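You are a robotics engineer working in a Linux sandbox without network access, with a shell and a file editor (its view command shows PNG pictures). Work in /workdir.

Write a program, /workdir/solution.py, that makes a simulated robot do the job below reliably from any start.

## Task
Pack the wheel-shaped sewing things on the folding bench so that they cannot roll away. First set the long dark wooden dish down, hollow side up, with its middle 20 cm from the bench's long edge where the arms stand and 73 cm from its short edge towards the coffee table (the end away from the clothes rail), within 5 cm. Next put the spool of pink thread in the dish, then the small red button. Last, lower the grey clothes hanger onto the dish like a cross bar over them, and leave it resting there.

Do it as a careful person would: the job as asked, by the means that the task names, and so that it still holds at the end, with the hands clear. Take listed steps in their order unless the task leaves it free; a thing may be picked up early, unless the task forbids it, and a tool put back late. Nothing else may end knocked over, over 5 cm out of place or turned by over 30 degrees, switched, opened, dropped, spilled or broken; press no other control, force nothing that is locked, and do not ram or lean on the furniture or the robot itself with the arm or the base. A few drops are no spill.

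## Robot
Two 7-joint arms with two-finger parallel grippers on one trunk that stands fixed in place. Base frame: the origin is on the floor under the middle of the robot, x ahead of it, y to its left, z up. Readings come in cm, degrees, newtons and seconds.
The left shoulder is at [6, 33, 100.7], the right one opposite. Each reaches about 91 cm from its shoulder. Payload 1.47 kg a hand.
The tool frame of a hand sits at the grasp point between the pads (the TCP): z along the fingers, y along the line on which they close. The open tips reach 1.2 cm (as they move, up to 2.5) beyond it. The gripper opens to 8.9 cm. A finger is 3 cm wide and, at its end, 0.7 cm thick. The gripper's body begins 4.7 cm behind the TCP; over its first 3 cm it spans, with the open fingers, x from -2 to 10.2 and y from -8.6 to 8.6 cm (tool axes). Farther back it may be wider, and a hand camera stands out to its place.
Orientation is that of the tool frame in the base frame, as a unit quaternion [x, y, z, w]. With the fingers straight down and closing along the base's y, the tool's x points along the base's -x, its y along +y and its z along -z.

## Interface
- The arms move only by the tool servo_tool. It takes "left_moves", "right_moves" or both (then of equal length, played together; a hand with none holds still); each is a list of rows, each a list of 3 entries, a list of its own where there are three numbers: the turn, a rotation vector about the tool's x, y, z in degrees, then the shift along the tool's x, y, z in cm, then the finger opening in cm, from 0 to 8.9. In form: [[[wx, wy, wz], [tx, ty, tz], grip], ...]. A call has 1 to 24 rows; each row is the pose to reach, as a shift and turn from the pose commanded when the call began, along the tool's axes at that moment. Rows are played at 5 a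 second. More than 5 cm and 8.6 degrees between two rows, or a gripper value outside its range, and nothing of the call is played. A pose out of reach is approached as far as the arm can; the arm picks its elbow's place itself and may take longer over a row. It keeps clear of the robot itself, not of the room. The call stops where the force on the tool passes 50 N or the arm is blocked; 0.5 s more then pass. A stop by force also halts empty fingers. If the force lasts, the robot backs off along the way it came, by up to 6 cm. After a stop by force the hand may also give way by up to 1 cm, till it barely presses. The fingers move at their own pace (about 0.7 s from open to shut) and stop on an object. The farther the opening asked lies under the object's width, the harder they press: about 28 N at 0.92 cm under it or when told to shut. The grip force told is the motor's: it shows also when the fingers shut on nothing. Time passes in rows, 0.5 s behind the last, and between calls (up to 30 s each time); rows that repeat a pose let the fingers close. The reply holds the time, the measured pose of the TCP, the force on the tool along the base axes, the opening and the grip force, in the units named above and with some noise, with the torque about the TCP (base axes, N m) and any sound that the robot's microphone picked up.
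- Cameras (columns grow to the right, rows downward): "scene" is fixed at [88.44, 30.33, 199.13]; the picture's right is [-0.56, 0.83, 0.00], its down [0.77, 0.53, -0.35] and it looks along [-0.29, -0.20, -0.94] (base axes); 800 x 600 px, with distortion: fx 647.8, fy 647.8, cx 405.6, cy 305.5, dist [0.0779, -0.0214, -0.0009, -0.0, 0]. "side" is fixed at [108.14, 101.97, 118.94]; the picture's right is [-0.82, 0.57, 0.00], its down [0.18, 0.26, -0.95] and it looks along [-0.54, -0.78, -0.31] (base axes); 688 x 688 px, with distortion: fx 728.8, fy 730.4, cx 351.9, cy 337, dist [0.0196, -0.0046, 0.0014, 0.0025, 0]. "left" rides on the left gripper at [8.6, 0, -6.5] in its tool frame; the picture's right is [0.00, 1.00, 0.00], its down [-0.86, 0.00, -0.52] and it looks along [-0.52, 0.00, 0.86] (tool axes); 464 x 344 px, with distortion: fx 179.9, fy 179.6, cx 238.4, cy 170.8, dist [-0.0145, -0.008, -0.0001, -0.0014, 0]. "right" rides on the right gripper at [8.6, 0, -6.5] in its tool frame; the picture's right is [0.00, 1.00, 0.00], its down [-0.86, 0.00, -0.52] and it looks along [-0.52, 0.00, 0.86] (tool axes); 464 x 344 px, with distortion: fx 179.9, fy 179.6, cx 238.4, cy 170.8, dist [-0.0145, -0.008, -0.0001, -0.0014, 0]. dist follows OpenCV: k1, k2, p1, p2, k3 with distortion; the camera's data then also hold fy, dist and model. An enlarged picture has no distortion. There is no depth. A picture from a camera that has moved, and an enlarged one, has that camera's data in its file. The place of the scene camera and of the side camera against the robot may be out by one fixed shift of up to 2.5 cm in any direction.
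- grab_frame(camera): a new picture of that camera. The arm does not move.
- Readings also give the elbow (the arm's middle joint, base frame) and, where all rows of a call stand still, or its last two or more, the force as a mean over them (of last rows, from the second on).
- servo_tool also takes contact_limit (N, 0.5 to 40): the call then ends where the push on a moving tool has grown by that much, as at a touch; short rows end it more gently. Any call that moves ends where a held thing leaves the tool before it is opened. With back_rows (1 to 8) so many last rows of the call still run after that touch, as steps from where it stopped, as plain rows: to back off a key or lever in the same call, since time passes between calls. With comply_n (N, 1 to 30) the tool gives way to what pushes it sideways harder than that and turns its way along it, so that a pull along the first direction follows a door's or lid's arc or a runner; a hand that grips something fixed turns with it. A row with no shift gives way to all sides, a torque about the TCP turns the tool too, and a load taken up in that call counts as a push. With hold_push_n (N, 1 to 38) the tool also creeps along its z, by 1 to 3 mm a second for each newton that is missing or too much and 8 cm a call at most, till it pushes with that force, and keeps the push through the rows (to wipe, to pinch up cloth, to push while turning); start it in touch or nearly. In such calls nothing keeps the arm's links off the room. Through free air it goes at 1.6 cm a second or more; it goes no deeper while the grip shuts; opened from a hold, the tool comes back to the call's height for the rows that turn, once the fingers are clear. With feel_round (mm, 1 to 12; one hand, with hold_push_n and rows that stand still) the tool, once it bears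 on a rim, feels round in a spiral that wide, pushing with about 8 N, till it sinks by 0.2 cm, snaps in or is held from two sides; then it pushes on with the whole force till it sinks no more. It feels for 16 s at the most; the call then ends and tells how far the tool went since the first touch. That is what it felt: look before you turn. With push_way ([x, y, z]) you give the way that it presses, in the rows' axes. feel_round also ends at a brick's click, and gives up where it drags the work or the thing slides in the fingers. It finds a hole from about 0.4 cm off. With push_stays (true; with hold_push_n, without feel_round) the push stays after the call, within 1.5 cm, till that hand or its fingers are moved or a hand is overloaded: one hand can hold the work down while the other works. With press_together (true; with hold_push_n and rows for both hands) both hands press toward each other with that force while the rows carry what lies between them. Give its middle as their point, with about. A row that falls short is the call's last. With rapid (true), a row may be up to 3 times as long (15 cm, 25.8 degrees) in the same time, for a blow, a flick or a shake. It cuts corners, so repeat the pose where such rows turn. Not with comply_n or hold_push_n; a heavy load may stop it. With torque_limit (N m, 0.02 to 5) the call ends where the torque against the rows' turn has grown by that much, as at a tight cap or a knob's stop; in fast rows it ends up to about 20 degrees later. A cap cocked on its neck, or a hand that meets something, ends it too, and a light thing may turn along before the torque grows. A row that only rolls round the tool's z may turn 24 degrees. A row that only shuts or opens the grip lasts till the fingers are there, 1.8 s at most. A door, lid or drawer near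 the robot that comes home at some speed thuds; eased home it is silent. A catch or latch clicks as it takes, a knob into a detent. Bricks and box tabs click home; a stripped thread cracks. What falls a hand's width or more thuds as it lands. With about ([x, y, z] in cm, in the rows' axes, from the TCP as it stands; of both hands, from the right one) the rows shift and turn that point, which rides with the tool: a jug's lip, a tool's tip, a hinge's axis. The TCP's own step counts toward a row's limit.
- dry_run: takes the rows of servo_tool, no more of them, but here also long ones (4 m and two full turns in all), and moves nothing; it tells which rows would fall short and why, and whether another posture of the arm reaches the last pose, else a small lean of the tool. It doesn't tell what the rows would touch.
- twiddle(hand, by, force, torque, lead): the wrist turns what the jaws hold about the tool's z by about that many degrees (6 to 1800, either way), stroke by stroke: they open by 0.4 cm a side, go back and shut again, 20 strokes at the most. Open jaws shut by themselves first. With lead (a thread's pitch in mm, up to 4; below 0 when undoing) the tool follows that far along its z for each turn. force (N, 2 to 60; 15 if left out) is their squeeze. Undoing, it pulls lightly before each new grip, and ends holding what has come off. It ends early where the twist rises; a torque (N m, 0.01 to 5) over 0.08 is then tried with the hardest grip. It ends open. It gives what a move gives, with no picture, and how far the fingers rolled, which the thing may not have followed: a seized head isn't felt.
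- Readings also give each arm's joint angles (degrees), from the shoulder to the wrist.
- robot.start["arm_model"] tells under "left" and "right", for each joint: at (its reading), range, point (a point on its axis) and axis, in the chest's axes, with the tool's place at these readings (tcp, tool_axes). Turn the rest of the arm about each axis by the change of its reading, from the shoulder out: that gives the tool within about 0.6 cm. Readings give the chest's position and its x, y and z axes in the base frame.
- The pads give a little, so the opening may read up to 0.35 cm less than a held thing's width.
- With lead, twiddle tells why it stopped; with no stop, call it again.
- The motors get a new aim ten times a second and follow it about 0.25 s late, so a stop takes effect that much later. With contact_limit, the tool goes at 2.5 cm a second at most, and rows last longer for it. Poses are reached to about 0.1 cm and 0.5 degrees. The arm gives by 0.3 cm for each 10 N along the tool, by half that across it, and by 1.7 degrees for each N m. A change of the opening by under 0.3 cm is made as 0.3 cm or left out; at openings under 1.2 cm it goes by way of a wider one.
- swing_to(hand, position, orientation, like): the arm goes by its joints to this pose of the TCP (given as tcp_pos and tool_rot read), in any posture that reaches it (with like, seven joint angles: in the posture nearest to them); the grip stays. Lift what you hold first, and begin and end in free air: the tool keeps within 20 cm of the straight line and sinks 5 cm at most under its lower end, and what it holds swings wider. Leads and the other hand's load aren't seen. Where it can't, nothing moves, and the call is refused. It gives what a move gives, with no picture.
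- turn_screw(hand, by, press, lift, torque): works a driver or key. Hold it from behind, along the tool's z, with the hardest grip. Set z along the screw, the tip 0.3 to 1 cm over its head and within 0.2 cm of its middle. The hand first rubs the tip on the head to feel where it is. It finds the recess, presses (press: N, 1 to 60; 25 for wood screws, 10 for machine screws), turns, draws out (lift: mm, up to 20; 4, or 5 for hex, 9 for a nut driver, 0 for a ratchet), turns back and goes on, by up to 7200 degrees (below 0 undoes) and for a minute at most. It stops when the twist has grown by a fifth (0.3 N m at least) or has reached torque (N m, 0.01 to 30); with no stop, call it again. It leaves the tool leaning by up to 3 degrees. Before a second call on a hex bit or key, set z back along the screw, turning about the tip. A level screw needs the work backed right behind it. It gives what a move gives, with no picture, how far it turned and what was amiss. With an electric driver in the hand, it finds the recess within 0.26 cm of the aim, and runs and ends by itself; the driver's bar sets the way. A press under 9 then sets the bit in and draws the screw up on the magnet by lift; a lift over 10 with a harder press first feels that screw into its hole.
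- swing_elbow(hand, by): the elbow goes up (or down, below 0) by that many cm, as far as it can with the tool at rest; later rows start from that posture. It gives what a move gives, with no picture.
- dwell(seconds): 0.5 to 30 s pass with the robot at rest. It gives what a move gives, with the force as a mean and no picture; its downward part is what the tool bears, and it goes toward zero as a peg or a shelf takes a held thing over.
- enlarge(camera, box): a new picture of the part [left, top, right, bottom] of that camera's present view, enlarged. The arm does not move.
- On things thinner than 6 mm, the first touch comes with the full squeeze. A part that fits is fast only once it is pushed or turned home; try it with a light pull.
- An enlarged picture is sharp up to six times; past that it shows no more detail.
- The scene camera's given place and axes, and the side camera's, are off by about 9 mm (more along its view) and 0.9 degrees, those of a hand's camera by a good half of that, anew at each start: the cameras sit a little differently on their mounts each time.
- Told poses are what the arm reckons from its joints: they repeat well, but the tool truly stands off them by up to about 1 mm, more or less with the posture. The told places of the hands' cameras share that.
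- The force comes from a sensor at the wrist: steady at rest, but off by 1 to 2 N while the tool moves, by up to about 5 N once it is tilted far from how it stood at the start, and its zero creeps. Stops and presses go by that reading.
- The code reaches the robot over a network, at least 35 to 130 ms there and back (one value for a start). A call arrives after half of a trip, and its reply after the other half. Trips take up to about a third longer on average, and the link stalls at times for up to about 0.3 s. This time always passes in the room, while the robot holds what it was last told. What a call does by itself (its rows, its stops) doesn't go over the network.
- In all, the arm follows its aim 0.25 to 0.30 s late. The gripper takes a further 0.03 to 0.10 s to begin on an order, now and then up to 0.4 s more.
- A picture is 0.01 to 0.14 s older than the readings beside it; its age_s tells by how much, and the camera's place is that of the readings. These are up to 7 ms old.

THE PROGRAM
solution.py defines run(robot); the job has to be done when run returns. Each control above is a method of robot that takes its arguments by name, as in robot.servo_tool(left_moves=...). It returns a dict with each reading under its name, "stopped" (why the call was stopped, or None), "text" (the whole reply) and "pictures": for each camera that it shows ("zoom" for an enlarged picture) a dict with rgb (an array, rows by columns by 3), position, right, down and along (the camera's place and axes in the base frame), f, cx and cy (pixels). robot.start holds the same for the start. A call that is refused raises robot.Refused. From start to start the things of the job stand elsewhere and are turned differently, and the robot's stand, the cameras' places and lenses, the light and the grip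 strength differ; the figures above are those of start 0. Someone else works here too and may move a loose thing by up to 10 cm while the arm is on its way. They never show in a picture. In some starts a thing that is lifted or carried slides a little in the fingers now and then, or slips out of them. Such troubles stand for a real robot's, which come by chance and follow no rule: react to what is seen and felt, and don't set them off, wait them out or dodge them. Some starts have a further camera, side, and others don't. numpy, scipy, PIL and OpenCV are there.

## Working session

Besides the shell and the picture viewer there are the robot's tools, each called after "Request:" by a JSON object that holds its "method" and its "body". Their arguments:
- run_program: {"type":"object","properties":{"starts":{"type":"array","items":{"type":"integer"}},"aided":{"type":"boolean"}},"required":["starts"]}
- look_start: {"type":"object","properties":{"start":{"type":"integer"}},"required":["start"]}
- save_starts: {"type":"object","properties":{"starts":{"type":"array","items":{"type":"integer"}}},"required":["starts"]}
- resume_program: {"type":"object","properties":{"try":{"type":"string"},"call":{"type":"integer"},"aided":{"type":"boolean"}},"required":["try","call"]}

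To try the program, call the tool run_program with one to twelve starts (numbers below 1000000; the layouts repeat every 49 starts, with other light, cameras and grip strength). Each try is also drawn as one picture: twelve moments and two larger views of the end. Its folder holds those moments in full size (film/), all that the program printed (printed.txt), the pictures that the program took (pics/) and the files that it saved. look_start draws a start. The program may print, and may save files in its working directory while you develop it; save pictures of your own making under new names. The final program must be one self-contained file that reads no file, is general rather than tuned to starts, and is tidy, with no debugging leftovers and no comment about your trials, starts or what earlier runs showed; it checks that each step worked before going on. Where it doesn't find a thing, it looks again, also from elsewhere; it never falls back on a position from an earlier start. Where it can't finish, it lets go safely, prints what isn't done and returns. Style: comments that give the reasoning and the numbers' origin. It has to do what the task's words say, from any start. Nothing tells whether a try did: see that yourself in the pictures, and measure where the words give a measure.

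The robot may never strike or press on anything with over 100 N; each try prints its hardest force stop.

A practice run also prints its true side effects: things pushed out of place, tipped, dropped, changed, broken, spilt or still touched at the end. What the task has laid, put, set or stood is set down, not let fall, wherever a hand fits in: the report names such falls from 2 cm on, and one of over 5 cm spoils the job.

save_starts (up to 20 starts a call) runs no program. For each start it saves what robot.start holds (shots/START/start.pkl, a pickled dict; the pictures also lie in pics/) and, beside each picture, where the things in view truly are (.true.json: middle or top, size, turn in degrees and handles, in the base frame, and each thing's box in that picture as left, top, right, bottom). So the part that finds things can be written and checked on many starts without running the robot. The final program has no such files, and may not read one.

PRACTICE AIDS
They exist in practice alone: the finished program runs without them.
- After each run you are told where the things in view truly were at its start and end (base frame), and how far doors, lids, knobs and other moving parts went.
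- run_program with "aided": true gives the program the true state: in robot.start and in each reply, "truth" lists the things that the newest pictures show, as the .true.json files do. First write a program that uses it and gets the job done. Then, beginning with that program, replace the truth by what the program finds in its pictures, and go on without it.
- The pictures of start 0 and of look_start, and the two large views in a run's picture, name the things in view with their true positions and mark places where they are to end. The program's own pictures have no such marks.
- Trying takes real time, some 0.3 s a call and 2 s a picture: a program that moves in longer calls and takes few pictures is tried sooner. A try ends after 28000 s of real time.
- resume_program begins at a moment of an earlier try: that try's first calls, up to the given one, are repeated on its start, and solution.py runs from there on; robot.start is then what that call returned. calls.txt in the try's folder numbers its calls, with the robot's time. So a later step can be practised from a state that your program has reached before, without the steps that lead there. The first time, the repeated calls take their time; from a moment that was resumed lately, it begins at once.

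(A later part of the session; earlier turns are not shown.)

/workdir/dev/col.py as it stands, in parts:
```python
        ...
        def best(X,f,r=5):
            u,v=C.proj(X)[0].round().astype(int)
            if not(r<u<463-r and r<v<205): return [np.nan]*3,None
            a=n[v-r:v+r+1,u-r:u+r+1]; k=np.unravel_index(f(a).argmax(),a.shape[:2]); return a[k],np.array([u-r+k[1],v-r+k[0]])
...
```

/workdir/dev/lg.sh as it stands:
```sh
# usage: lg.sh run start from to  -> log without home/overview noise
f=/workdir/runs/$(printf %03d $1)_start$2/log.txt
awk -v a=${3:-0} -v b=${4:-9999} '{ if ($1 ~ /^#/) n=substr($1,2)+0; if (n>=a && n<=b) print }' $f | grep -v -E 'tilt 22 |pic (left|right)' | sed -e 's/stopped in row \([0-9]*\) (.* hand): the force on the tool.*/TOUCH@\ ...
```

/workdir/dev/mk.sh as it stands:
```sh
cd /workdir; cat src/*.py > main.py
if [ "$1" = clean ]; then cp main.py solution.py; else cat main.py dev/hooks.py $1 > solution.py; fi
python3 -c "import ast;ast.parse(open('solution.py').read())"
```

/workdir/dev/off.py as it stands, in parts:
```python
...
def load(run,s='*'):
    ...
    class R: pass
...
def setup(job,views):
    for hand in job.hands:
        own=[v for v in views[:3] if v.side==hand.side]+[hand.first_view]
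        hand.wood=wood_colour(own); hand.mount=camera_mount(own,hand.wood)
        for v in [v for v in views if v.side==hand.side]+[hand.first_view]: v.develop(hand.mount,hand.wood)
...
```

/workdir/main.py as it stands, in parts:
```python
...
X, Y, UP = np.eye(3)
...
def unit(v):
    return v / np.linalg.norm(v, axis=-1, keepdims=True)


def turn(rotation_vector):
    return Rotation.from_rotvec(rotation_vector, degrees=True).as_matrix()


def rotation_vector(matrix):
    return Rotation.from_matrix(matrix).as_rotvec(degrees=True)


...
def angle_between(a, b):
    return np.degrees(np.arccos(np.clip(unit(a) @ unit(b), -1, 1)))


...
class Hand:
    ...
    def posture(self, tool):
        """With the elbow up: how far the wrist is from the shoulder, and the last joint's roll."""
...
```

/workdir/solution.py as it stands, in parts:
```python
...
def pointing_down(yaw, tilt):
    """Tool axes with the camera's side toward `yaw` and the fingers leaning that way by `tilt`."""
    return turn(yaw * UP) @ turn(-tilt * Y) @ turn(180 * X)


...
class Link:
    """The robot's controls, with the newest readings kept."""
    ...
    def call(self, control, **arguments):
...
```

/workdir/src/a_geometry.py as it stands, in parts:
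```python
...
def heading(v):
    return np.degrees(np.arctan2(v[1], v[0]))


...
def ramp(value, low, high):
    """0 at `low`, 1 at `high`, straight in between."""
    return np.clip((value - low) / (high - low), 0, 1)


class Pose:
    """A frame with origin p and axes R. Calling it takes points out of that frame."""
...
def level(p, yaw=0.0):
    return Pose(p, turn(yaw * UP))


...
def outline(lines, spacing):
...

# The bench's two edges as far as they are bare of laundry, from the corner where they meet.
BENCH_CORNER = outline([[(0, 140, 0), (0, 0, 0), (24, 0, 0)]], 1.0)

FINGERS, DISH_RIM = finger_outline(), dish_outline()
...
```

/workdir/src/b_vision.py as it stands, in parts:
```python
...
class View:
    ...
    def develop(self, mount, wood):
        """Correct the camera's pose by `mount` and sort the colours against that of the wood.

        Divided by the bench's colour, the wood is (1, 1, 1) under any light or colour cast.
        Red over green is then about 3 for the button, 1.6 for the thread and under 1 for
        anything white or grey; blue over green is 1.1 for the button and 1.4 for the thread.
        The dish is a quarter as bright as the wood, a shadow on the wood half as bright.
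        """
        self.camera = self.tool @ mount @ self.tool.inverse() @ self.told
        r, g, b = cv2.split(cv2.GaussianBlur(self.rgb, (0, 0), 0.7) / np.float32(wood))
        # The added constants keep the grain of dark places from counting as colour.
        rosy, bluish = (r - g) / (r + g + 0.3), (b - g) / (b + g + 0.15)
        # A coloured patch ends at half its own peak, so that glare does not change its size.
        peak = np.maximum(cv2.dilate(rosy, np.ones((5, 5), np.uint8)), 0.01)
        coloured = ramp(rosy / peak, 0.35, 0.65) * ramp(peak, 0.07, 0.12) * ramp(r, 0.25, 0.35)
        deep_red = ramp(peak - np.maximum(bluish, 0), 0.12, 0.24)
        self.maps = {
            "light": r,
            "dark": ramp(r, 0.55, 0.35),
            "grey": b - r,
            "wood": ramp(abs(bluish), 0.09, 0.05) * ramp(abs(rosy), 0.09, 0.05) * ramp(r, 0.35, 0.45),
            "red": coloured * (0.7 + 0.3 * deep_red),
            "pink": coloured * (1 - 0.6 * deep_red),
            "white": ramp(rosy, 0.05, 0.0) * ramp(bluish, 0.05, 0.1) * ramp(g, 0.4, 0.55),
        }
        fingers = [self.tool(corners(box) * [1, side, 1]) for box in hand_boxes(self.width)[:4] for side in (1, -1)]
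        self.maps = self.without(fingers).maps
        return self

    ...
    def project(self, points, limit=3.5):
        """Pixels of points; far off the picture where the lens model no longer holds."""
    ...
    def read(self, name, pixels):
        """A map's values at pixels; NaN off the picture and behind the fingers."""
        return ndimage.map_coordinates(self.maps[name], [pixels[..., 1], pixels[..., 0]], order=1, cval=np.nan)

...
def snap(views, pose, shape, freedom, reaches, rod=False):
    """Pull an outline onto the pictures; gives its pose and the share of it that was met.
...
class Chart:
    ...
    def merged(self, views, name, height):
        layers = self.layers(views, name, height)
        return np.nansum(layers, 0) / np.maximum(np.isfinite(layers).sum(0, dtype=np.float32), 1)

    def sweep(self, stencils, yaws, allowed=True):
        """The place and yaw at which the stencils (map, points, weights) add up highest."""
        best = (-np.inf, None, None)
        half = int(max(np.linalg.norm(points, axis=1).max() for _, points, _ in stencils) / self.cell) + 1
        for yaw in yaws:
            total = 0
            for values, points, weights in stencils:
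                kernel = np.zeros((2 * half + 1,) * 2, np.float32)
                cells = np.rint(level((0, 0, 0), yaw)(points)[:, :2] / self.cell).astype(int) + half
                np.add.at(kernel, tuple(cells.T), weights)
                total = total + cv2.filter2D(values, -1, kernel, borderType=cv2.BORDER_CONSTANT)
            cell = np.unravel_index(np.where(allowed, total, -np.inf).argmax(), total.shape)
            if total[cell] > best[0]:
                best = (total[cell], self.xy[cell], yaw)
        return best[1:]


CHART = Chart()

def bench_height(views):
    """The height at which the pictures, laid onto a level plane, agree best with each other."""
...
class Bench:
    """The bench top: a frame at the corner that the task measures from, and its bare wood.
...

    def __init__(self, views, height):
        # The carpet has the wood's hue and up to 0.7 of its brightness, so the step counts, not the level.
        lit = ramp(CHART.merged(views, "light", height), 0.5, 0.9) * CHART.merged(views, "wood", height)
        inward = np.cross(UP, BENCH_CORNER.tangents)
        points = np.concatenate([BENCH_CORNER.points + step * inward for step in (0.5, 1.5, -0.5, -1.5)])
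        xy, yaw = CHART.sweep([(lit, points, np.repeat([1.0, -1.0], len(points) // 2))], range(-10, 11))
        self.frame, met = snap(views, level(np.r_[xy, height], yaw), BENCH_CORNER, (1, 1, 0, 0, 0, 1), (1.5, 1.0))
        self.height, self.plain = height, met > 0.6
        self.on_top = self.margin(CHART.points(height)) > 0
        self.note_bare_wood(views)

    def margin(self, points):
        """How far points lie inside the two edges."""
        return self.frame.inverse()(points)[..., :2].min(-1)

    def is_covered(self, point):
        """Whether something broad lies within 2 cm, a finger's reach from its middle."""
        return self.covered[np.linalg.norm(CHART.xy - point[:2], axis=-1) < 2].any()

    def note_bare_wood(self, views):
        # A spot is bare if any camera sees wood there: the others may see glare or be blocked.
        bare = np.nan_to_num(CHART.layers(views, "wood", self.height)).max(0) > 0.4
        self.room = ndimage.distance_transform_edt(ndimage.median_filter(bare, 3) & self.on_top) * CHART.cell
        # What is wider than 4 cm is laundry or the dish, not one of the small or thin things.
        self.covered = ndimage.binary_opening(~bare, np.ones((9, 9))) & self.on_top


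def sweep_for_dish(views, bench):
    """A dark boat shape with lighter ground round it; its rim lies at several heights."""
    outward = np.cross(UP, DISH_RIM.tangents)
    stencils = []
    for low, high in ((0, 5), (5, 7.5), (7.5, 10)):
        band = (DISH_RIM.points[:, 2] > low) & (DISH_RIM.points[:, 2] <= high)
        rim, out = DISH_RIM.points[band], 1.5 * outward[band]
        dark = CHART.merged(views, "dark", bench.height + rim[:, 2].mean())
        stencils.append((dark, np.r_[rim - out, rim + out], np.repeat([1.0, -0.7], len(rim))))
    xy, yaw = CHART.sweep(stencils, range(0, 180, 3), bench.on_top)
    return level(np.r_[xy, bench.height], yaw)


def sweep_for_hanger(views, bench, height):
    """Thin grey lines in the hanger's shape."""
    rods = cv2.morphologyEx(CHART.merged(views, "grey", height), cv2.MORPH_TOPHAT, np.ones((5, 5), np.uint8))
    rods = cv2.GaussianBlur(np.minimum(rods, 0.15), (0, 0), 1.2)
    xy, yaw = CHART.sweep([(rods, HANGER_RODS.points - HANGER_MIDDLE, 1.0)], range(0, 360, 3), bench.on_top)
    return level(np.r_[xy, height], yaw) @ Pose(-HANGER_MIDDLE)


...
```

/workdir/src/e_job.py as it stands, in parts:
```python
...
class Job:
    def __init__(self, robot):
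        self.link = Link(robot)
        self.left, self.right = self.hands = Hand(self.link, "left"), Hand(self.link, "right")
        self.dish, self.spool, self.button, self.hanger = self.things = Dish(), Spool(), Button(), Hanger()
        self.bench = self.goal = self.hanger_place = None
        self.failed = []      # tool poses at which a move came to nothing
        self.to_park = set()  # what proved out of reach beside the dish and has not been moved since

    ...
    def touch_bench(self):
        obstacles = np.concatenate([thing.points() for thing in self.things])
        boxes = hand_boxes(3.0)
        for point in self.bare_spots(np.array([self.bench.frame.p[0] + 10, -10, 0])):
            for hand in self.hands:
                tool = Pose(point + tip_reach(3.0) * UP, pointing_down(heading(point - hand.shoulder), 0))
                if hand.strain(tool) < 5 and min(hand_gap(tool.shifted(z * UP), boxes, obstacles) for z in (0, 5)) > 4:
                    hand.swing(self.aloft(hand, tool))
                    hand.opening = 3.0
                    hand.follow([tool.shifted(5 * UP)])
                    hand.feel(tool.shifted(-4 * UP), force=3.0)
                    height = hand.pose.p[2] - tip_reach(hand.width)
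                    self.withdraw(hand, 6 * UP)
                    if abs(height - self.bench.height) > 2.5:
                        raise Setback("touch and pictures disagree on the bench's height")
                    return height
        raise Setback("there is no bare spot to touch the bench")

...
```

View /workdir/pics/o.png

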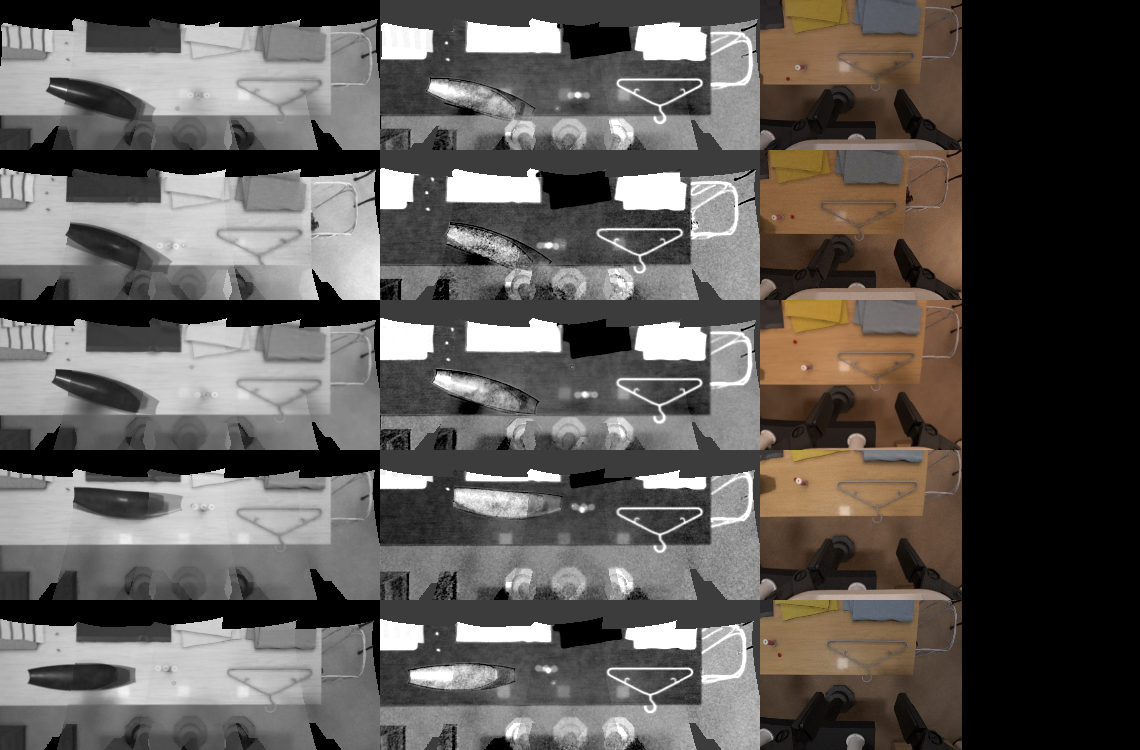

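```bash
cd /workdir && python3 - <<'E'
import re
p='src/a_geometry.py'; s=open(p).read()
s=s.replace('''# The bench's two edges as far as they are bare of laundry, from the corner where they meet.
BENCH_CORNER = outline([[(0, 140, 0), (0, 0, 0), (24, 0, 0)]], 1.0)
''','''# The metre of the bench's long edge that lies before the robot.
LONG_EDGE = outline([[(0, 50, 0), (0, -50, 0)]], 1.0)
''')
open(p,'w').write(s)
p='src/b_vision.py'; s=open(p).read()
s=s.replace('''            "grey": b - r,
''','''            "grey": b - r,
            "bluish": bluish,
''')
a=s.index("    def __init__(self, views, height):\n        # The carpet"); b=s.index("    def margin(self, points):")
s=s[:a]+'''    def __init__(self, views, height):
        edge, met = self.long_edge(views, height)
        end, step = self.short_edge(views, edge)
        self.frame, self.height, self.plain = edge @ Pose(end * Y), height, met > 0.6 and step > 0.025
        self.on_top = self.margin(CHART.points(height)) > 0
        self.note_bare_wood(views)

    @staticmethod
    def long_edge(views, height):
        """Here the carpet lies in the shade of bench and robot: a step from dark up to lit wood."""
        lit = ramp(CHART.merged(views, "light", height), 0.5, 0.9) * CHART.merged(views, "wood", height)
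        points = np.concatenate([LONG_EDGE.points + step * X for step in (0.5, 1.5, -0.5, -1.5)])
        weights = np.repeat([1.0, -1.0], len(points) // 2)
        xy, yaw = CHART.sweep([(lit, points, weights)], range(-10, 11), CHART.xy[..., 1] == 0)
        return snap(views, level(np.r_[xy, height], yaw), LONG_EDGE, (1, 0, 0, 0, 0, 1), (1.5, 1.0))

    @staticmethod
    def short_edge(views, edge):
        """How far along the long edge the wood ends, and the step in colour there.

        Beyond that end the carpet can be as bright as the wood, but it is some 0.06 bluer.
        Only the front 24 cm are looked at, for laundry lies behind them.
        """
        along = np.arange(0, -110, -0.25)
        strip = edge(np.stack(np.meshgrid(np.arange(2, 24, 0.5), along, [0.0]), -1).reshape(len(along), -1, 3))
        seen = np.ma.masked_invalid(np.hstack([view.read("bluish", view.project(strip)) for view in views]))
        colour = np.ma.median(seen, axis=1).filled(0.03)
        end = np.cumsum(np.clip(0.03 - colour, -0.02, 0.02)).argmax()
        before, beyond = colour[max(end - 24, 0):end + 1], colour[end:end + 24]
        return along[end], np.median(beyond) - max(np.median(before), 0.01)

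'''+s[b:]
open(p,'w').write(s)
p='src/e_job.py'; s=open(p).read()
s=s.replace("if abs(height - self.bench.height) > 2.5:","if abs(height - self.bench.height) > 3.5:")
open(p,'w').write(s)
E
sh dev/mk.sh; cat > dev/b2.py <<'E'
import sys; sys.path.insert(0,'/workdir/dev')
from off import *
import json,re
for d in sorted(sum([glob.glob(f'/workdir/runs/{int(r):03d}_*') for r in sys.argv[1:]],[])):
    run,s=re.search(r'(\d+)_start(\d+)',d).groups(); s=int(s)
    job,views=load(run,s); setup(job,views); v=views[:3]
    T={}
    for f in glob.glob(f'/workdir/shots/{s%49}/pics/*.true.json'):
        for t in json.load(open(f))['things']: T[t['name']]=t
    X0,Y0=T['front of the bench']['top'][:2] if T else (0,0)
    h=bench_height(v+[hand.first_view for hand in job.hands])
    b0=Bench(v,h); b=Bench(v,76.)
    e,met=b.long_edge(v,76.); end,step=b.short_edge(v,e)
    g=b.frame((20,73,0))
    along = np.arange(0, -110, -0.25)
    strip = e(np.stack(np.meshgrid(np.arange(2, 24, 0.5), along, [0.0]), -1).reshape(len(along), -1, 3))
    seen = np.ma.masked_invalid(np.hstack([view.read("bluish", view.project(strip)) for view in v]))
    c=np.ma.median(seen, axis=1).filled(np.nan); i=int(-end*4)
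    print(run,s,'h',h,b0.plain,b.plain,'met %.2f step %.3f'%(met,step),'goal err',np.round(g[:2]-[X0+7,Y0+7],2),'yaw %.2f'%heading(b.frame.R[:,0]),'in',np.round([np.nanmin(c[i-80:i-4]),np.nanmax(c[i-80:i-4])],3),'out',np.round([np.nanmin(c[i+4:]),np.nanmedian(c[i+4:i+24])],3),'seen to',along[np.isfinite(c)].min())
E
python3 dev/b2.py 10 11
```

```text
010 0 h 76.0 True True met 0.98 step 0.065 goal err [0.44 0.25] yaw -0.00 in [-0.001  0.008] out [0.07  0.076] seen to -95.5
010 3 h 75.75 True True met 0.89 step 0.059 goal err [0.49 0.49] yaw -0.04 in [0.003 0.017] out [0.049 0.069] seen to -96.75
010 5 h 75.75 True True met 0.96 step 0.059 goal err [0.48 0.65] yaw -0.28 in [-0.003  0.009] out [0.057 0.07 ] seen to -97.75
010 6 h 76.25 True True met 0.99 step 0.051 goal err [0.49 0.45] yaw -0.14 in [-0.01   0.003] out [0.057 0.061] seen to -96.0
011 1 h 76.75 False False met 0.44 step 0.055 goal err [0.19 0.49] yaw -0.04 in [-0.006  0.001] out [0.06  0.066] seen to -97.5
011 11 h 76.25 True True met 0.90 step 0.054 goal err [0.32 0.73] yaw -0.07 in [-0.007  0.005] out [0.053 0.065] seen to -97.25
011 18 h 76.0 True True met 0.89 step 0.069 goal err [0.38 0.48] yaw -0.06 in [0.001 0.016] out [0.072 0.079] seen to -96.0
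011 2 h 76.75 True True met 0.75 step 0.056 goal err [0.04 0.5 ] yaw -0.00 in [-0.006  0.007] out [0.06  0.066] seen to -98.0
011 21 h 76.25 True True met 0.97 step 0.052 goal err [0.46 0.47] yaw -0.07 in [-0.006  0.004] out [0.046 0.062] seen to -96.5
011 24 h 75.25 True True met 0.94 step 0.054 goal err [0.65 0.03] yaw 0.07 in [-0.007 -0.001] out [0.051 0.064] seen to -94.5
011 33 h 76.0 True True met 0.99 step 0.055 goal err [0.39 0.53] yaw 0.08 in [-0.007  0.001] out [0.049 0.065] seen to -94.5
011 7 h 75.75 True True met 0.99 step 0.058 goal err [ 0.47 -0.03] yaw -0.10 in [-0.004  0.004] out [0.047 0.068] seen to -96.25
```

```bash
cd /workdir && python3 - <<'E'
p='src/a_geometry.py'; s=open(p).read()
s=s.replace('''# The metre of the bench's long edge that lies before the robot.
LONG_EDGE = outline([[(0, 50, 0), (0, -50, 0)]], 1.0)

''','')
open(p,'w').write(s)
p='src/b_vision.py'; s=open(p).read()
a=s.index("    def __init__(self, views, height):\n        edge, met"); b=s.index("    @staticmethod\n    def short_edge")
s=s[:a]+'''    def __init__(self, views, height):
        edge, contrast = self.long_edge(views, height)
        end, step = self.short_edge(views, edge)
        self.frame, self.height, self.plain = edge @ Pose(end * Y), height, contrast > 0.3 and step > 0.025
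        self.on_top = self.margin(CHART.points(height)) > 0
        self.note_bare_wood(views)

    @staticmethod
    def long_edge(views, height):
        """The step up to the wood from the darker or bluer carpet, along a metre before the robot."""
        light, bluish, wood = (CHART.merged(views, name, height) for name in ("light", "bluish", "wood"))
        top = ramp(light, 0.5, 0.9) * ramp(bluish, 0.07, 0.02) * wood
        points = np.array([(x, y, 0) for x in (0, 0.5, 1, -0.5, -1, -1.5) for y in range(-50, 51)])
        weights = np.where(points[:, 0] < 0, -2, 2) / len(points)
        contrast, xy, yaw = CHART.sweep([(top, points, weights)], np.arange(-10, 10.1, 0.5), CHART.xy[..., 1] == 0)
        return level(np.r_[xy[0] - CHART.cell / 2, 0, height], yaw), contrast

'''+s[b:]
s=s.replace('''        """The place and yaw at which the stencils (map, points, weights) add up highest."""''','''        """The highest sum of the stencils (map, points, weights), with its place and yaw."""''')
s=s.replace("        return best[1:]\n\n\nCHART","        return best\n\n\nCHART")
s=s.replace("    xy, yaw = CHART.sweep(stencils","    _, xy, yaw = CHART.sweep(stencils").replace("    xy, yaw = CHART.sweep([(rods","    _, xy, yaw = CHART.sweep([(rods")
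open(p,'w').write(s)
E
sh dev/mk.sh; python3 dev/b2.py 10 11
```

```text
010 0 h 76.0 True True met 0.73 step 0.065 goal err [0.25 0.25] yaw 0.00 in [-0.001  0.009] out [0.07  0.075] seen to -95.5
010 3 h 75.75 True True met 0.68 step 0.057 goal err [0.25 0.5 ] yaw 0.00 in [0.003 0.016] out [0.05  0.068] seen to -96.75
010 5 h 75.75 True True met 0.69 step 0.060 goal err [0.25 0.75] yaw 0.00 in [-0.003  0.009] out [0.057 0.07 ] seen to -97.75
010 6 h 76.25 True True met 0.72 step 0.051 goal err [0.25 0.5 ] yaw 0.00 in [-0.009  0.003] out [0.057 0.061] seen to -96.0
011 1 h 76.75 True True met 0.43 step 0.056 goal err [-0.36  0.67] yaw 0.50 in [-0.006  0.001] out [0.062 0.066] seen to -97.5
011 11 h 76.25 True True met 0.62 step 0.054 goal err [0.25 0.75] yaw 0.00 in [-0.008  0.005] out [0.053 0.065] seen to -97.25
011 18 h 76.0 True True met 0.64 step 0.069 goal err [0.25 0.5 ] yaw 0.00 in [0.001 0.016] out [0.072 0.079] seen to -96.0
011 2 h 76.75 True True met 0.52 step 0.056 goal err [-0.27  0.67] yaw 0.50 in [-0.005  0.008] out [0.06  0.067] seen to -98.0
011 21 h 76.25 True True met 0.71 step 0.052 goal err [0.25 0.5 ] yaw 0.00 in [-0.005  0.005] out [0.047 0.062] seen to -96.75
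011 24 h 75.25 True True met 0.52 step 0.054 goal err [0.23 0.17] yaw 0.50 in [-0.007 -0.001] out [0.05  0.064] seen to -94.5
011 33 h 76.0 True True met 0.68 step 0.055 goal err [0.25 0.5 ] yaw 0.00 in [-0.007  0.001] out [0.049 0.065] seen to -94.75
011 7 h 75.75 True True met 0.68 step 0.058 goal err [0.25 0.  ] yaw 0.00 in [-0.004  0.006] out [0.046 0.068] seen to -96.25
```

```bash
cd /workdir && sed -i 's/contrast > 0.3 and/contrast > 0.25 and/' src/b_vision.py && sh dev/lg.sh 11 2 0 80 | head -90; python3 - <<'E'
import pickle,numpy as np
st=pickle.load(open('/workdir/shots/2/start.pkl','rb'))
for k,v in st['arm_model']['left'].items(): print(k,v)
E
```

```text
    snap 90 met 0.95 shift [0.1, 0.07]
    snap 90 met 0.96 shift [0.06, 0.03]
    snap 164 met 0.68 shift [0.27, 0.04]
    snap 102 met 0.95 shift [0.19, 0.85]
    snap 108 met 0.83 shift [0.61, 0.16]
FOUND (1.4s)
  dish [56.02, 42.69, 76.75] yaw 74.2 | err [0.02, -0.11] z 80.6 yaw -106.0 tilt 0
  spool [57.36, -4.11, 78.9] yaw 0.0 sc 2.13 | err [-0.04, 0.09] z 78.1 yaw -44.0 tilt 0
  button [50.65, 5.91, 76.95] yaw 0.0 sc 1.26 | err [0.05, 0.01] z 76.2 yaw -32.0 tilt 0
  hanger [54.17, -44.62, 77.1] yaw 90.2 tilt 0.0 raised False | err [-0.03, 0.38] z 76.4 yaw -90.0 tilt 90
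   #8 t16.1 swing left [53.73, -13.01, 96.77] yaw -44 tilt 0 F[-0.1, -0.8, 0.6] w8.89 q[44, 42, 1, 56, -1, 82, 0] 
   #9 t18.3 servo left [56.05, -14.88, 84.18] yaw -44 tilt 0 F[-0.1, -0.1, 0.3] w2.96 q[43, 54, 1, 56, -1, 70, 0] 
   #10 t23.1 servo left [56.07, -15.01, 78.56] yaw -44 tilt 0 F[-0.1, -0.1, 0.5] w2.99 q[43, 58, 1, 58, -1, 63, 1] TOUCH@21
   #11 t25.3 servo left [56.04, -14.97, 84.52] yaw -44 tilt 0 F[-0.2, 0.0, 0.0] w2.99 q[43, 54, 2, 56, -1, 70, 1] 
   #12 t27.6 servo left [53.96, -12.9, 96.78] yaw -44 tilt 0 F[0.0, 0.0, 0.2] w2.96 q[43, 43, 2, 55, -1, 82, 1] 
TOUCH 76.14 stereo 76.75
    snap 164 met 0.68 shift [0.45, 0.04]
BENCH (2.9s) [47.06, -44.55, 76.14] -0.04 goal [67.11, 28.43, 76.14] [([-0.69, 0.3, 1.38], [0.04, -0.0, -0.06]), ([-0.19, -0.1, -0.15], [-0.01, 0.0, 0.02])]
   #13 t29.3 servo left [53.97, -12.89, 96.8] yaw -44 tilt 0 F[0.0, 0.2, 0.0] w8.89 q[43, 43, 2, 55, -1, 82, 1] 
    snap 102 met 0.96 shift [0.2, 1.11]
    snap 108 met 0.96 shift [0.44, 0.08]
FOUND (1.5s)
  dish [55.87, 42.66, 76.14] yaw 73.9 | err [-0.13, -0.14] z 80.6 yaw -106.0 tilt 0
  spool [57.33, -4.07, 78.29] yaw 0.0 sc 2.47 | err [-0.07, 0.13] z 78.1 yaw -44.0 tilt 0
  button [50.53, 6.0, 76.34] yaw 0.0 sc 1.49 | err [-0.07, 0.1] z 76.2 yaw -32.0 tilt 0
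  hanger [54.2, -44.94, 76.49] yaw 90.1 tilt 0.0 raised False | err [0.0, 0.06] z 76.4 yaw -90.0 tilt 90
PLAN (0.1s) dish left cost 10 from [50.49, 44.21, 79.94] yaw 74 tilt 60 to [61.51, 28.44, 79.94] yaw 90 tilt 60 on True
   #20 t39.4 swing left [49.63, 42.69, 99.58] yaw -0 tilt 25 F[0.0, -0.4, -1.0] w8.89 q[-17, -21, 2, 142, 12, 35, -23] 
    snap 102 met 0.94 shift [0.07, 0.02]
  CHECK dish [55.9, 42.73, 76.14] yaw 73.9 | err [-0.1, -0.07] z 80.6 yaw -106.0 tilt 0
   #22 t41.7 swing left [50.15, 46.64, 96.15] yaw 74 tilt 60 F[0.5, -0.6, -2.2] w8.89 q[41, -35, -60, 150, 84, 7, -35] 
   #23 t44.5 servo left [46.3, 45.43, 82.45] yaw 74 tilt 60 F[0.6, -0.7, -2.3] w2.68 q[66, -22, -99, 152, 117, 28, -79] 
    snap 102 met 1.00 shift [0.18, 0.09]
  CHECK dish [55.86, 42.55, 76.14] yaw 73.8 | err [-0.14, -0.25] z 80.6 yaw -106.0 tilt 0
   #27 t51.9 servo left [46.34, 45.47, 82.4] yaw 74 tilt 60 F[0.6, -0.8, -2.5] w2.68 q[66, -23, -100, 152, 117, 29, -79] 
   #28 t55.9 servo left [50.54, 44.34, 79.91] yaw 74 tilt 60 F[0.4, -0.6, -2.3] w2.68 q[88, -30, -117, 144, 127, 26, -91] 
      ~~ wooden dish [56.0, 42.8, 80.6] yaw -106.0 tilt 0 -> [56.4, 42.7, 80.9] yaw -106.0 tilt 4
   #29 t57.1 servo left [50.7, 44.33, 80.18] yaw 74 tilt 61 F[0.8, -0.5, 2.8] w0.91 q[87, -30, -116, 144, 127, 27, -91] 
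   #30 t59.7 servo left [50.57, 44.31, 83.46] yaw 74 tilt 72 F[0.3, -0.5, -5.5] w0.88 q[78, -31, -112, 149, 122, 38, -91] held [-0.01, 3.08, 5.38] tilt 1 
   #31 t62.5 servo left [59.57, 31.67, 83.68] yaw 86 tilt 74 F[0.5, -0.4, -5.7] w0.88 q[117, -32, -122, 144, 175, 51, -116] held [0.02, 3.04, 5.3] tilt 1 
   #32 t65.1 servo left [59.51, 31.65, 82.28] yaw 86 tilt 86 F[0.5, -0.5, -5.9] w0.88 q[121, -43, -131, 146, 162, 72, -119] held [-0.0, 3.05, 5.38] tilt 13 
   #33 t67.9 servo left [50.8, 44.41, 83.77] yaw 73 tilt 73 F[1.1, -0.4, -5.2] w0.88 q[97, -18, -131, 150, 122, 52, -82] held [0.01, 3.13, 5.37] tilt 0 
   #34 t70.7 servo left [50.61, 44.28, 83.75] yaw 74 tilt 61 F[0.4, -0.6, -5.3] w0.88 q[99, -9, -125, 149, 122, 39, -70] held [0.01, 3.02, 5.33] tilt 12 
   #35 t73.7 servo left [50.71, 44.35, 80.27] yaw 74 tilt 62 F[-0.6, 0.1, -1.5] w0.88 q[101, -20, -130, 146, 126, 37, -83] held [0.02, 3.42, 4.99] tilt 4 
      ~~ wooden dish [56.5, 42.7, 80.9] yaw -106.0 tilt 4 -> [56.2, 42.8, 80.6] yaw -106.0 tilt 0
   #36 t74.9 servo left [50.71, 44.36, 80.19] yaw 74 tilt 61 F[0.1, -0.5, -2.5] w2.73 q[101, -20, -130, 146, 125, 36, -82] 
   #37 t77.0 servo left [46.51, 45.61, 82.61] yaw 74 tilt 61 F[0.5, -0.6, -2.2] w2.73 q[92, -6, -125, 154, 116, 45, -70] 
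   #38 t79.2 servo left [50.38, 46.68, 96.19] yaw 74 tilt 61 F[0.2, -0.6, -2.3] w2.73 q[99, 24, -132, 150, 103, 55, -32] 
Looking again: the left hand did not get there (fell short).
   #39 t80.8 servo left [50.37, 46.68, 96.16] yaw 74 tilt 61 F[0.0, -0.6, -2.4] w8.89 q[99, 24, -132, 150, 103, 55, -32] 
    snap 102 met 0.96 shift [0.14, 1.17]
    snap 108 met 0.96 shift [0.45, 0.13]
FOUND (1.5s)
  dish [55.99, 42.64, 76.14] yaw 73.8 | err [-0.21, -0.16] z 80.6 yaw -106.0 tilt 0
  spool [57.3, -4.14, 78.29] yaw 0.0 sc 2.46 | err [-0.1, 0.06] z 78.1 yaw -44.0 tilt 0
  button [50.46, 5.98, 76.34] yaw 0.0 sc 1.53 | err [-0.14, 0.08] z 76.2 yaw -32.0 tilt 0
  hanger [54.2, -44.96, 76.49] yaw 90.1 tilt 0.0 raised False | err [0.0, 0.04] z 76.4 yaw -90.0 tilt 90
PLAN (0.2s) dish left cost 30 from [50.61, 44.2, 79.94] yaw 74 tilt 60 to [61.51, 28.44, 79.94] yaw 90 tilt 60 on True
   #46 t93.8 swing left [49.81, 42.63, 99.67] yaw -0 tilt 25 F[-0.3, -0.6, -1.0] w8.89 q[-17, -21, 3, 142, 12, 35, -23] 
    snap 102 met 0.95 shift [0.09, 0.03]
  CHECK dish [56.06, 42.7, 76.14] yaw 73.9 | err [-0.14, -0.1] z 80.6 yaw -106.0 tilt 0
   #48 t96.1 swing left [50.38, 46.57, 96.19] yaw 74 tilt 60 F[0.0, -0.6, -2.1] w8.89 q[40, -34, -60, 149, 84, 8, -34] 
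   #49 t99.1 servo left [46.54, 45.61, 82.47] yaw 74 tilt 60 F[0.3, -0.7, -2.2] w2.68 q[67, -21, -100, 152, 117, 30, -79] 
    snap 102 met 1.00 shift [0.15, 0.07]
  CHECK dish [56.01, 42.56, 76.14] yaw 73.8 | err [-0.19, -0.24] z 80.6 yaw -106.0 tilt 0
   #53 t106.1 servo left [46.53, 45.5, 82.36] yaw 74 tilt 60 F[0.5, -0.5, -2.1] w2.68 q[67, -21, -101, 152, 117, 30, -79] 
   #54 t110.1 servo left [50.65, 44.26, 79.97] yaw 74 tilt 60 F[0.2, -0.5, -2.5] w2.68 q[88, -30, -117, 144, 128, 26, -91] 
      ~~ wooden dish [56.2, 42.8, 80.6] yaw -106.0 tilt 0 -> [56.5, 42.7, 80.9] yaw -106.0 tilt 4
   #55 t111.3 servo left [50.79, 44.21, 80.17] yaw 74 tilt 61 F[1.2, -1.6, 1.5] w0.91 q[88, -30, -117, 144, 128, 28, -92] 
   #56 t113.8 servo left [50.68, 44.31, 83.36] yaw 74 tilt 71 F[0.6, -0.6, -5.4] w0.88 q[79, -30, -113, 149, 123, 39, -91] held [0.07, 3.12, 5.42] tilt 1 
   #57 t116.3 servo left [59.47, 31.72, 83.75] yaw 87 tilt 74 F[0.4, -0.5, -5.3] w0.88 q[109, -41, -115, 144, 176, 51, -126] held [0.02, 3.09, 5.39] tilt 1 
   #58 t118.8 servo left [59.45, 31.8, 82.39] yaw 87 tilt 86 F[0.3, -0.6, -5.5] w0.88 q[113, -50, -125, 145, 160, 69, -126] held [0.01, 3.14, 5.43] tilt 13 
   #59 t121.6 servo left [50.78, 44.2, 83.65] yaw 75 tilt 73 F[0.4, -0.9, -5.7] w0.88 q[81, -28, -115, 149, 123, 42, -91] held [0.02, 3.04, 5.39] tilt 1 
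   #60 t124.2 servo left [50.78, 44.18, 83.73] yaw 74 tilt 61 F[0.0, -0.8, -5.2] w0.88 q[80, -20, -107, 147, 124, 30, -78] held [0.02, 3.07, 5.44] tilt 12 
   #61 t127.2 servo left [50.82, 44.21, 80.24] yaw 74 tilt 61 F[-0.5, -0.2, -1.7] w0.88 q[90, -28, -119, 145, 127, 30, -90] held [0.06, 3.5, 5.04] tilt 4 
      ~~ wooden dish [56.7, 42.6, 80.9] yaw -107.0 tilt 4 -> [56.3, 42.7, 80.6] yaw -107.0 tilt 0
   #62 t128.4 servo left [50.84, 44.23, 80.16] yaw 74 tilt 61 F[0.5, -0.8, -2.2] w2.65 q[90, -28, -119, 144, 127, 29, -89] 
   #63 t130.4 servo left [46.59, 45.42, 82.58] yaw 74 tilt 61 F[0.3, -0.8, -2.1] w2.65 q[70, -16, -104, 153, 117, 36, -76] 
   #64 t132.6 servo left [50.36, 46.51, 96.21] yaw 74 tilt 61 F[0.3, -1.0, -2.3] w2.65 q[37, -32, -58, 149, 89, 12, -38] 
Looking again: the left hand did not get there (fell short).
   #65 t134.0 servo left [50.36, 46.5, 96.2] yaw 74 tilt 61 F[0.4, -0.9, -2.2] w8.89 q[37, -32, -58, 149, 89, 12, -38] 
    snap 102 met 0.96 shift [0.56, 1.94]
    snap 108 met 0.97 shift [0.44, 0.08]
FOUND (1.3s)
  dish [56.17, 42.55, 76.14] yaw 73.1 | err [-0.13, -0.15] z 80.6 yaw -107.0 tilt 0
  spool [57.3, -4.12, 78.29] yaw 0.0 sc 2.47 | err [-0.1, 0.08] z 78.1 yaw -44.0 tilt 0
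  button [50.54, 5.97, 76.34] yaw 0.0 sc 1.51 | err [-0.06, 0.07] z 76.2 yaw -32.0 tilt 0
  hanger [54.21, -44.94, 76.49] yaw 90.1 tilt 0.0 raised False | err [0.01, 0.06] z 76.4 yaw -90.0 tilt 90
PLAN (0.2s) dish left cost 50 from [50.81, 44.18, 79.94] yaw 73 tilt 60 to [61.51, 28.44, 79.94] yaw 90 tilt 60 on True
   #72 t144.4 swing left [49.95, 42.64, 99.63] yaw 0 tilt 25 F[0.1, -0.9, -1.2] w8.89 q[-17, -20, 3, 141, 12, 36, -22] 
at [82.42, -53.34, -36.75, 112.47, -31.06, 111.42, -134.04]
range [[-175.0, 175.0], [-116.0, 118.0], [-175.0, 175.0], [-3.0, 181.0], [-175.0, 175.0], [-95.0, 178.0], [-175.0, 175.0]]
point [[6.0, 33.0, 0.0], [6.0, 33.0, 0.0], [2.9, 56.3, 17.5], [6.34, 54.22, 20.87], [29.69, 35.83, 39.57], [29.69, 35.83, 39.57], [34.97, 30.36, 29.88]]
axis [[0.0, 0.0, -1.0], [0.9913, 0.132, 0.0], [0.1059, -0.7951, -0.5971], [0.7471, 0.4599, -0.48], [-0.6469, 0.6692, -0.3657], [0.7189, 0.6951, 0.0002], [-0.0005, 0.0002, 1.0]]
slides [False, False, False, False, False, False, False]
tcp [34.98, 30.36, 14.9]
tool_axes [[-1.0, 0.0, -0.0005], [0.0, 1.0, -0.0002], [0.0005, -0.0002, -1.0]]
```

```bash
cd /workdir && for s in 11 18 7; do echo == $s; sh dev/lg.sh 11 $s 0 200 | grep -A14 'PLAN.*dish' | grep -v snap | head -22; done; cat runs/011_start2/calls.txt | sed -n 15,32p | cut -c1-400
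```

```text
== 11
PLAN (0.2s) dish left cost 10 from [53.73, 42.6, 79.84] yaw 73 tilt 60 to [61.7, 28.58, 79.84] yaw 90 tilt 60 on True
   #20 t40.1 swing left [52.89, 40.98, 99.49] yaw 0 tilt 25 F[0.3, -0.1, 0.0] w8.87 q[-14, -16, 3, 138, 10, 34, -18] 
  CHECK dish [58.93, 40.88, 76.04] yaw 72.9 | err [-0.07, -0.32] z 80.6 yaw 73.0 tilt 0
   #22 t44.4 swing left [52.36, 44.51, 96.08] yaw 73 tilt 60 F[0.3, 0.2, 0.3] w8.87 q[2, 13, -46, 141, -78, -58, 127] 
   #23 t47.2 servo left [49.38, 43.83, 82.31] yaw 73 tilt 60 F[0.2, -0.2, 0.3] w2.67 q[-6, 40, -36, 147, -56, -79, 102] 
  CHECK dish [59.27, 40.96, 76.04] yaw 72.4 | err [0.27, -0.24] z 80.6 yaw 73.0 tilt 0
   #27 t54.1 servo left [49.51, 43.83, 82.29] yaw 73 tilt 60 F[0.0, -0.1, 0.3] w2.67 q[-6, 41, -35, 147, -56, -80, 102] 
   #28 t58.1 servo left [53.5, 42.55, 79.87] yaw 73 tilt 60 F[0.1, 0.0, 0.3] w2.67 q[-5, 45, -30, 140, -50, -77, 104] 
      ~~ wooden dish [59.0, 41.2, 80.6] yaw 73.0 tilt 0 -> [59.2, 41.1, 80.8] yaw 72.0 tilt 2
   #29 t59.4 servo left [53.51, 42.58, 79.93] yaw 73 tilt 60 F[0.4, 0.3, 1.8] w1.05 q[-5, 46, -30, 140, -50, -77, 105] 
   #30 t62.0 servo left [53.53, 42.51, 83.34] yaw 73 tilt 72 F[-0.1, 0.1, -2.7] w0.99 q[-16, 46, -19, 141, -48, -86, 95] held [0.28, 3.14, 5.35] tilt 1 
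   #31 t65.0 servo left [61.56, 28.56, 83.45] yaw 90 tilt 73 F[0.0, -0.1, -3.0] w0.99 q[6, 44, 2, 139, 7, -76, 90] held [0.25, 3.16, 5.35] tilt 0 
   #32 t67.7 servo left [61.59, 28.62, 83.5] yaw 90 tilt 61 F[-0.1, 0.1, -2.9] w0.99 q[6, 33, 3, 143, 10, -57, 88] held [0.27, 3.12, 5.37] tilt 12 
== 18
PLAN (0.3s) dish right cost 8 from [55.68, 28.21, 79.9] yaw 120 tilt 60 to [61.93, 7.28, 79.9] yaw 90 tilt 60 on True
   #61 t115.3 swing right [49.44, 24.65, 99.48] yaw 0 tilt 25 F[0.2, -0.2, 0.2] w8.88 q[72, 46, -25, 56, -3, 67, 57] 
  CHECK dish [60.39, 31.21, 76.1] yaw 119.6 | err [0.09, 0.01] z 80.6 yaw 119.0 tilt 0
   #63 t118.5 swing right [51.76, 26.29, 96.05] yaw 120 tilt 60 F[-0.5, -0.5, 0.5] w8.88 q[99, 50, -53, 99, 21, -4, -65] 
   #64 t121.2 servo right [51.69, 26.33, 82.41] yaw 120 tilt 60 F[-0.7, -0.4, 0.3] w2.68 q[93, 65, -46, 96, 24, -15, -58] 
  CHECK dish [60.57, 31.91, 76.1] yaw 119.5 | err [0.27, 0.71] z 80.6 yaw 119.0 tilt 0
   #68 t126.3 servo right [51.78, 26.28, 82.43] yaw 120 tilt 60 F[-0.5, -0.1, 0.3] w2.68 q[93, 65, -45, 96, 23, -15, -58] 
   #69 t130.3 servo right [55.56, 28.48, 79.86] yaw 119 tilt 60 F[-0.1, 0.0, 0.2] w2.68 q[86, 73, -45, 82, 22, -11, -56] 
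      ~~ wooden dish [60.3, 31.2, 80.6] yaw 119.0 tilt 0 -> [60.5, 31.3, 80.8] yaw 120.0 tilt 2
   #70 t131.7 servo right [55.58, 28.46, 79.9] yaw 120 tilt 60 F[0.1, -0.3, 1.1] w1.08 q[86, 74, -45, 82, 23, -11, -56] 
   #71 t134.3 servo right [55.55, 28.54, 83.38] yaw 120 tilt 72 F[-0.4, -0.3, -2.6] w1.04 q[93, 82, -56, 83, 32, -19, -51] held [0.03, 3.16, 5.23] tilt 0 
   #72 t137.9 servo right [61.91, 7.24, 83.26] yaw 90 tilt 73 F[-0.5, -0.3, -2.6] w0.96 q[102, 91, -69, 105, 49, -5, -43] held [0.0, 3.04, 5.75] tilt 0 
   #73 t140.5 servo right [61.99, 7.19, 83.42] yaw 89 tilt 60 F[-0.5, 0.0, -2.5] w0.96 q[97, 73, -61, 105, 44, -1, -55] held [0.07, 2.98, 5.8] tilt 13 
== 7
PLAN (0.3s) dish left cost 12 from [69.73, 24.0, 79.86] yaw 90 tilt 60 to [69.95, 32.11, 79.86] yaw 90 tilt 60 on False
   #32 t64.8 swing left [69.3, 24.12, 99.69] yaw 0 tilt 25 F[-0.3, 0.1, 0.0] w8.88 q[17, 15, -9, 102, -3, 38, 11] 
  CHECK dish [75.32, 24.79, 76.06] yaw 89.7 | err [0.32, 0.49] z 80.6 yaw -90.0 tilt 0
   #34 t67.8 swing left [65.39, 24.82, 96.1] yaw 90 tilt 60 F[0.0, -0.1, 0.0] w8.88 q[-1, 15, 19, 136, 32, -34, 67] 
   #35 t70.5 servo left [65.41, 24.94, 82.37] yaw 90 tilt 60 F[-0.1, -0.3, 0.1] w2.67 q[-2, 40, 18, 132, 20, -54, 73] 
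  CHECK dish [75.33, 24.0, 76.06] yaw 90.1 | err [0.33, -0.3] z 80.6 yaw -90.0 tilt 0
   #39 t76.2 servo left [65.43, 24.82, 82.31] yaw 90 tilt 60 F[-0.1, -0.1, -0.1] w2.67 q[-2, 40, 19, 132, 21, -54, 73] 
   #40 t80.2 servo left [69.71, 24.78, 79.92] yaw 90 tilt 60 F[-0.3, 0.0, 0.0] w2.67 q[-1, 47, 17, 121, 19, -50, 72] 
      ~~ wooden dish [75.0, 24.3, 80.6] yaw -90.0 tilt 0 -> [75.4, 24.3, 80.9] yaw -89.0 tilt 4
   #41 t81.6 servo left [69.8, 24.73, 80.08] yaw 89 tilt 61 F[0.6, -1.2, 2.8] w0.92 q[-1, 48, 17, 121, 19, -51, 71] 
   #42 t84.2 servo left [69.75, 24.8, 83.27] yaw 90 tilt 72 F[-0.1, -0.1, -3.1] w0.92 q[-2, 50, 17, 121, 13, -65, 74] held [-0.25, 3.13, 5.03] tilt 1 
   #43 t86.2 servo left [70.05, 32.05, 83.63] yaw 90 tilt 73 F[-0.2, -0.1, -2.9] w0.92 q[-10, 49, 14, 123, 2, -64, 78] held [-0.28, 3.19, 5.04] tilt 0 
   #44 t88.8 servo left [70.0, 32.03, 83.7] yaw 89 tilt 61 F[-0.3, -0.2, -2.9] w0.92 q[-10, 40, 14, 126, 7, -47, 77] held [-0.25, 3.13, 5.01] tilt 12 
--
PLAN (0.5s) dish left cost 13 from [70.18, 31.18, 79.86] yaw 92 tilt 60 to [71.9, 12.11, 79.86] yaw 90 tilt 60 on True
   #76 t147.0 swing left [69.74, 31.44, 99.6] yaw -0 tilt 25 F[-0.5, 0.1, -0.1] w8.84 q[2, 15, -1, 102, -1, 38, 2] 
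  CHECK dish [75.72, 32.16, 76.06] yaw 92.0 | err [0.32, 0.46] z 80.6 yaw -88.0 tilt 0
   #78 t149.3 swing left [65.82, 31.79, 96.11] yaw 92 tilt 60 F[-0.3, -0.1, 0.1] w8.84 q[-25, 15, 34, 137, 24, -34, 68] 
   #79 t151.9 servo left [65.78, 31.87, 82.32] yaw 92 tilt 60 F[-0.5, -0.2, 0.0] w2.71 q[-21, 42, 29, 133, 15, -54, 66] 
  CHECK dish [75.69, 31.39, 76.06] yaw 92.3 | err [0.29, -0.31] z 80.6 yaw -88.0 tilt 0
   #83 t158.2 servo left [65.78, 31.87, 82.36] yaw 92 tilt 60 F[-0.3, -0.2, 0.3] w2.71 q[-21, 42, 29, 133, 15, -54, 66] 
   #84 t162.2 servo left [70.13, 31.94, 79.88] yaw 92 tilt 60 F[-0.5, -0.1, 0.0] w2.71 q[-18, 49, 27, 122, 15, -51, 64] 
15 31.4 s grab_frame
16 31.5 s grab_frame
17 34.0 s swing_to
18 34.0 s grab_frame
19 36.4 s swing_to
20 39.4 s swing_to
21 39.4 s grab_frame
22 41.7 s swing_to
23 44.5 s servo_tool
24 47.5 s swing_to
25 47.5 s grab_frame
26 50.5 s swing_to
27 51.9 s servo_tool
28 55.9 s servo_tool
29 57.1 s servo_tool
30 59.7 s servo_tool
31 62.5 s servo_tool
32 65.1 s servo_tool
```

```bash
cd /workdir && cat > dev/ik.py <<'E'
import sys; sys.path.insert(0,'/workdir/dev')
from off import *
st=pickle.load(open('/workdir/shots/2/start.pkl','rb'))
def fk(side,q):
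    m=st['arm_model'][side]; P=Pose(st['chest position'],np.array(st['chest axes']).T)
    for a,at,pt,ax in zip(q,m['at'],m['point'],m['axis']):
        P=P@Pose(pt,turn((a-at)*unit(np.array(ax))))@Pose(-np.array(pt))
    return P@Pose(m['tcp'],Rotation.from_matrix(np.array(m['tool_axes']).T).as_matrix())
def ik(side,T,q0,w=0.003):
    m=st['arm_model'][side]; lo,hi=np.array(m['range']).T
    def r(q):
        P=fk(side,q); return np.r_[P.p-T.p,0.3*rotation_vector(P.R@T.R.T),w*(q-q0),0.02*q[2]]
    o=least_squares(r,np.clip(q0,lo+1,hi-1),bounds=(lo,hi)); return np.round(o.x),np.abs(o.fun[:6]).max().round(2)
if __name__=='__main__':
    T=fk('left',[41, -35, -60, 150, 84, 7, -35]); print(T.p)
    class R: pass
    r=R(); r.start=st; job=Job(r); h=job.left
    print(h.arm_length,h.wrist_behind,h.wrist_aside)
    for q in ([41, -35, -60, 150, 84, 7, -35],[66, -22, -99, 152, 117, 28, -79],[88, -30, -117, 144, 127, 26, -91],[78, -31, -112, 149, 122, 38, -91],[117, -32, -122, 144, 175, 51, -116]):
        T=fk('left',q)
        az=heading(T.p-h.wrist_behind*T.R[:,2]-h.shoulder)
        like=np.array([-az,30,0,100,0,60-1.7*angle_between(T.R[:,2],-UP),h.posture(T)[1]])
        print(np.round(like),h.posture(T),ik('left',T,like))
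E
python3 dev/ik.py
```

```text
[50.00587049 46.17007091 95.58822201]
64.88068446068803 24.673739 7.59741365443405
[-39.  30.   0. 100.   0. -41.  47.] (np.float64(24.699721565468096), np.float64(47.17607356839339)) (array([-48.,   8.,  -0., 143., -84., -51., 124.]), np.float64(0.01))
[-43.  30.   0. 100.   0. -41.  45.] (np.float64(23.659930850207825), np.float64(44.945794099947065)) (array([-50.,  30.,   0., 153., -64., -61.,  86.]), np.float64(0.0))
[-36.  30.   0. 100.   0. -41.  49.] (np.float64(27.403962582805782), np.float64(48.805399698921214)) (array([-42.,  38.,   0., 147., -55., -62.,  85.]), np.float64(0.0))
[-38.  30.   0. 100.   0. -61.  46.] (np.float64(27.17517426956456), np.float64(45.96031412364707)) (array([-42.,  42.,   0., 147., -56., -76.,  83.]), np.float64(0.0))
[ -0.  30.   0. 100.   0. -64.  86.] (np.float64(32.40399165017385), np.float64(85.65436454955628)) (array([ -1.,  44.,   0., 144.,  -5., -80.,  90.]), np.float64(0.0))
```

```bash
cd /workdir && cat > dev/x1.py <<'E'

def run(robot):
    link=Link(robot)
    def sw(p,yaw,tilt,like):
        z = turn(tilt * X) @ -UP
        R=turn(yaw*UP)@np.c_[X, np.cross(z,X), z]
        if (R[:,2]@X)<0: z = turn(-tilt * X) @ -UP; R=turn(yaw*UP)@np.c_[X, np.cross(z,X), z]
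        try:
            r=link.call('swing_to',hand='left',position=p,orientation=Rotation.from_matrix(R).as_quat().tolist(),like=like)
            print(like,'->',r['left_joint angles'],r['time_s'],r['text'][:200])
        except Setback as e: print(like,e)
    def back():
        r=link.call('swing_to',hand='left',position=[49.63, 42.69, 99.58],orientation=Rotation.from_matrix(pointing_down(0,25)).as_quat().tolist(),like=[-17, -21, 2, 142, 12, 35, -23]); print('back',r['left_joint angles'])
    sw([50.15, 46.64, 96.15],74,60,[-48,8,0,143,-84,-51,124]); back()
    sw([50.15, 46.64, 96.15],74,60,[-39,10,0,145,-60,-50,100]); back()
    sw([50.15, 46.64, 96.15],74,60,[-39,10,0,145,0,-50,47]); back()
    sw([54.15, 45.6, 94.15],74,60,[-39,30,0,100,0,-41,47]); back()
    sw([57.15, 44.6, 94.15],74,60,[-39,30,0,100,0,-41,47]); back()
E
cat src/*.py dev/x1.py > solution.py
```

```text
(no output)
```

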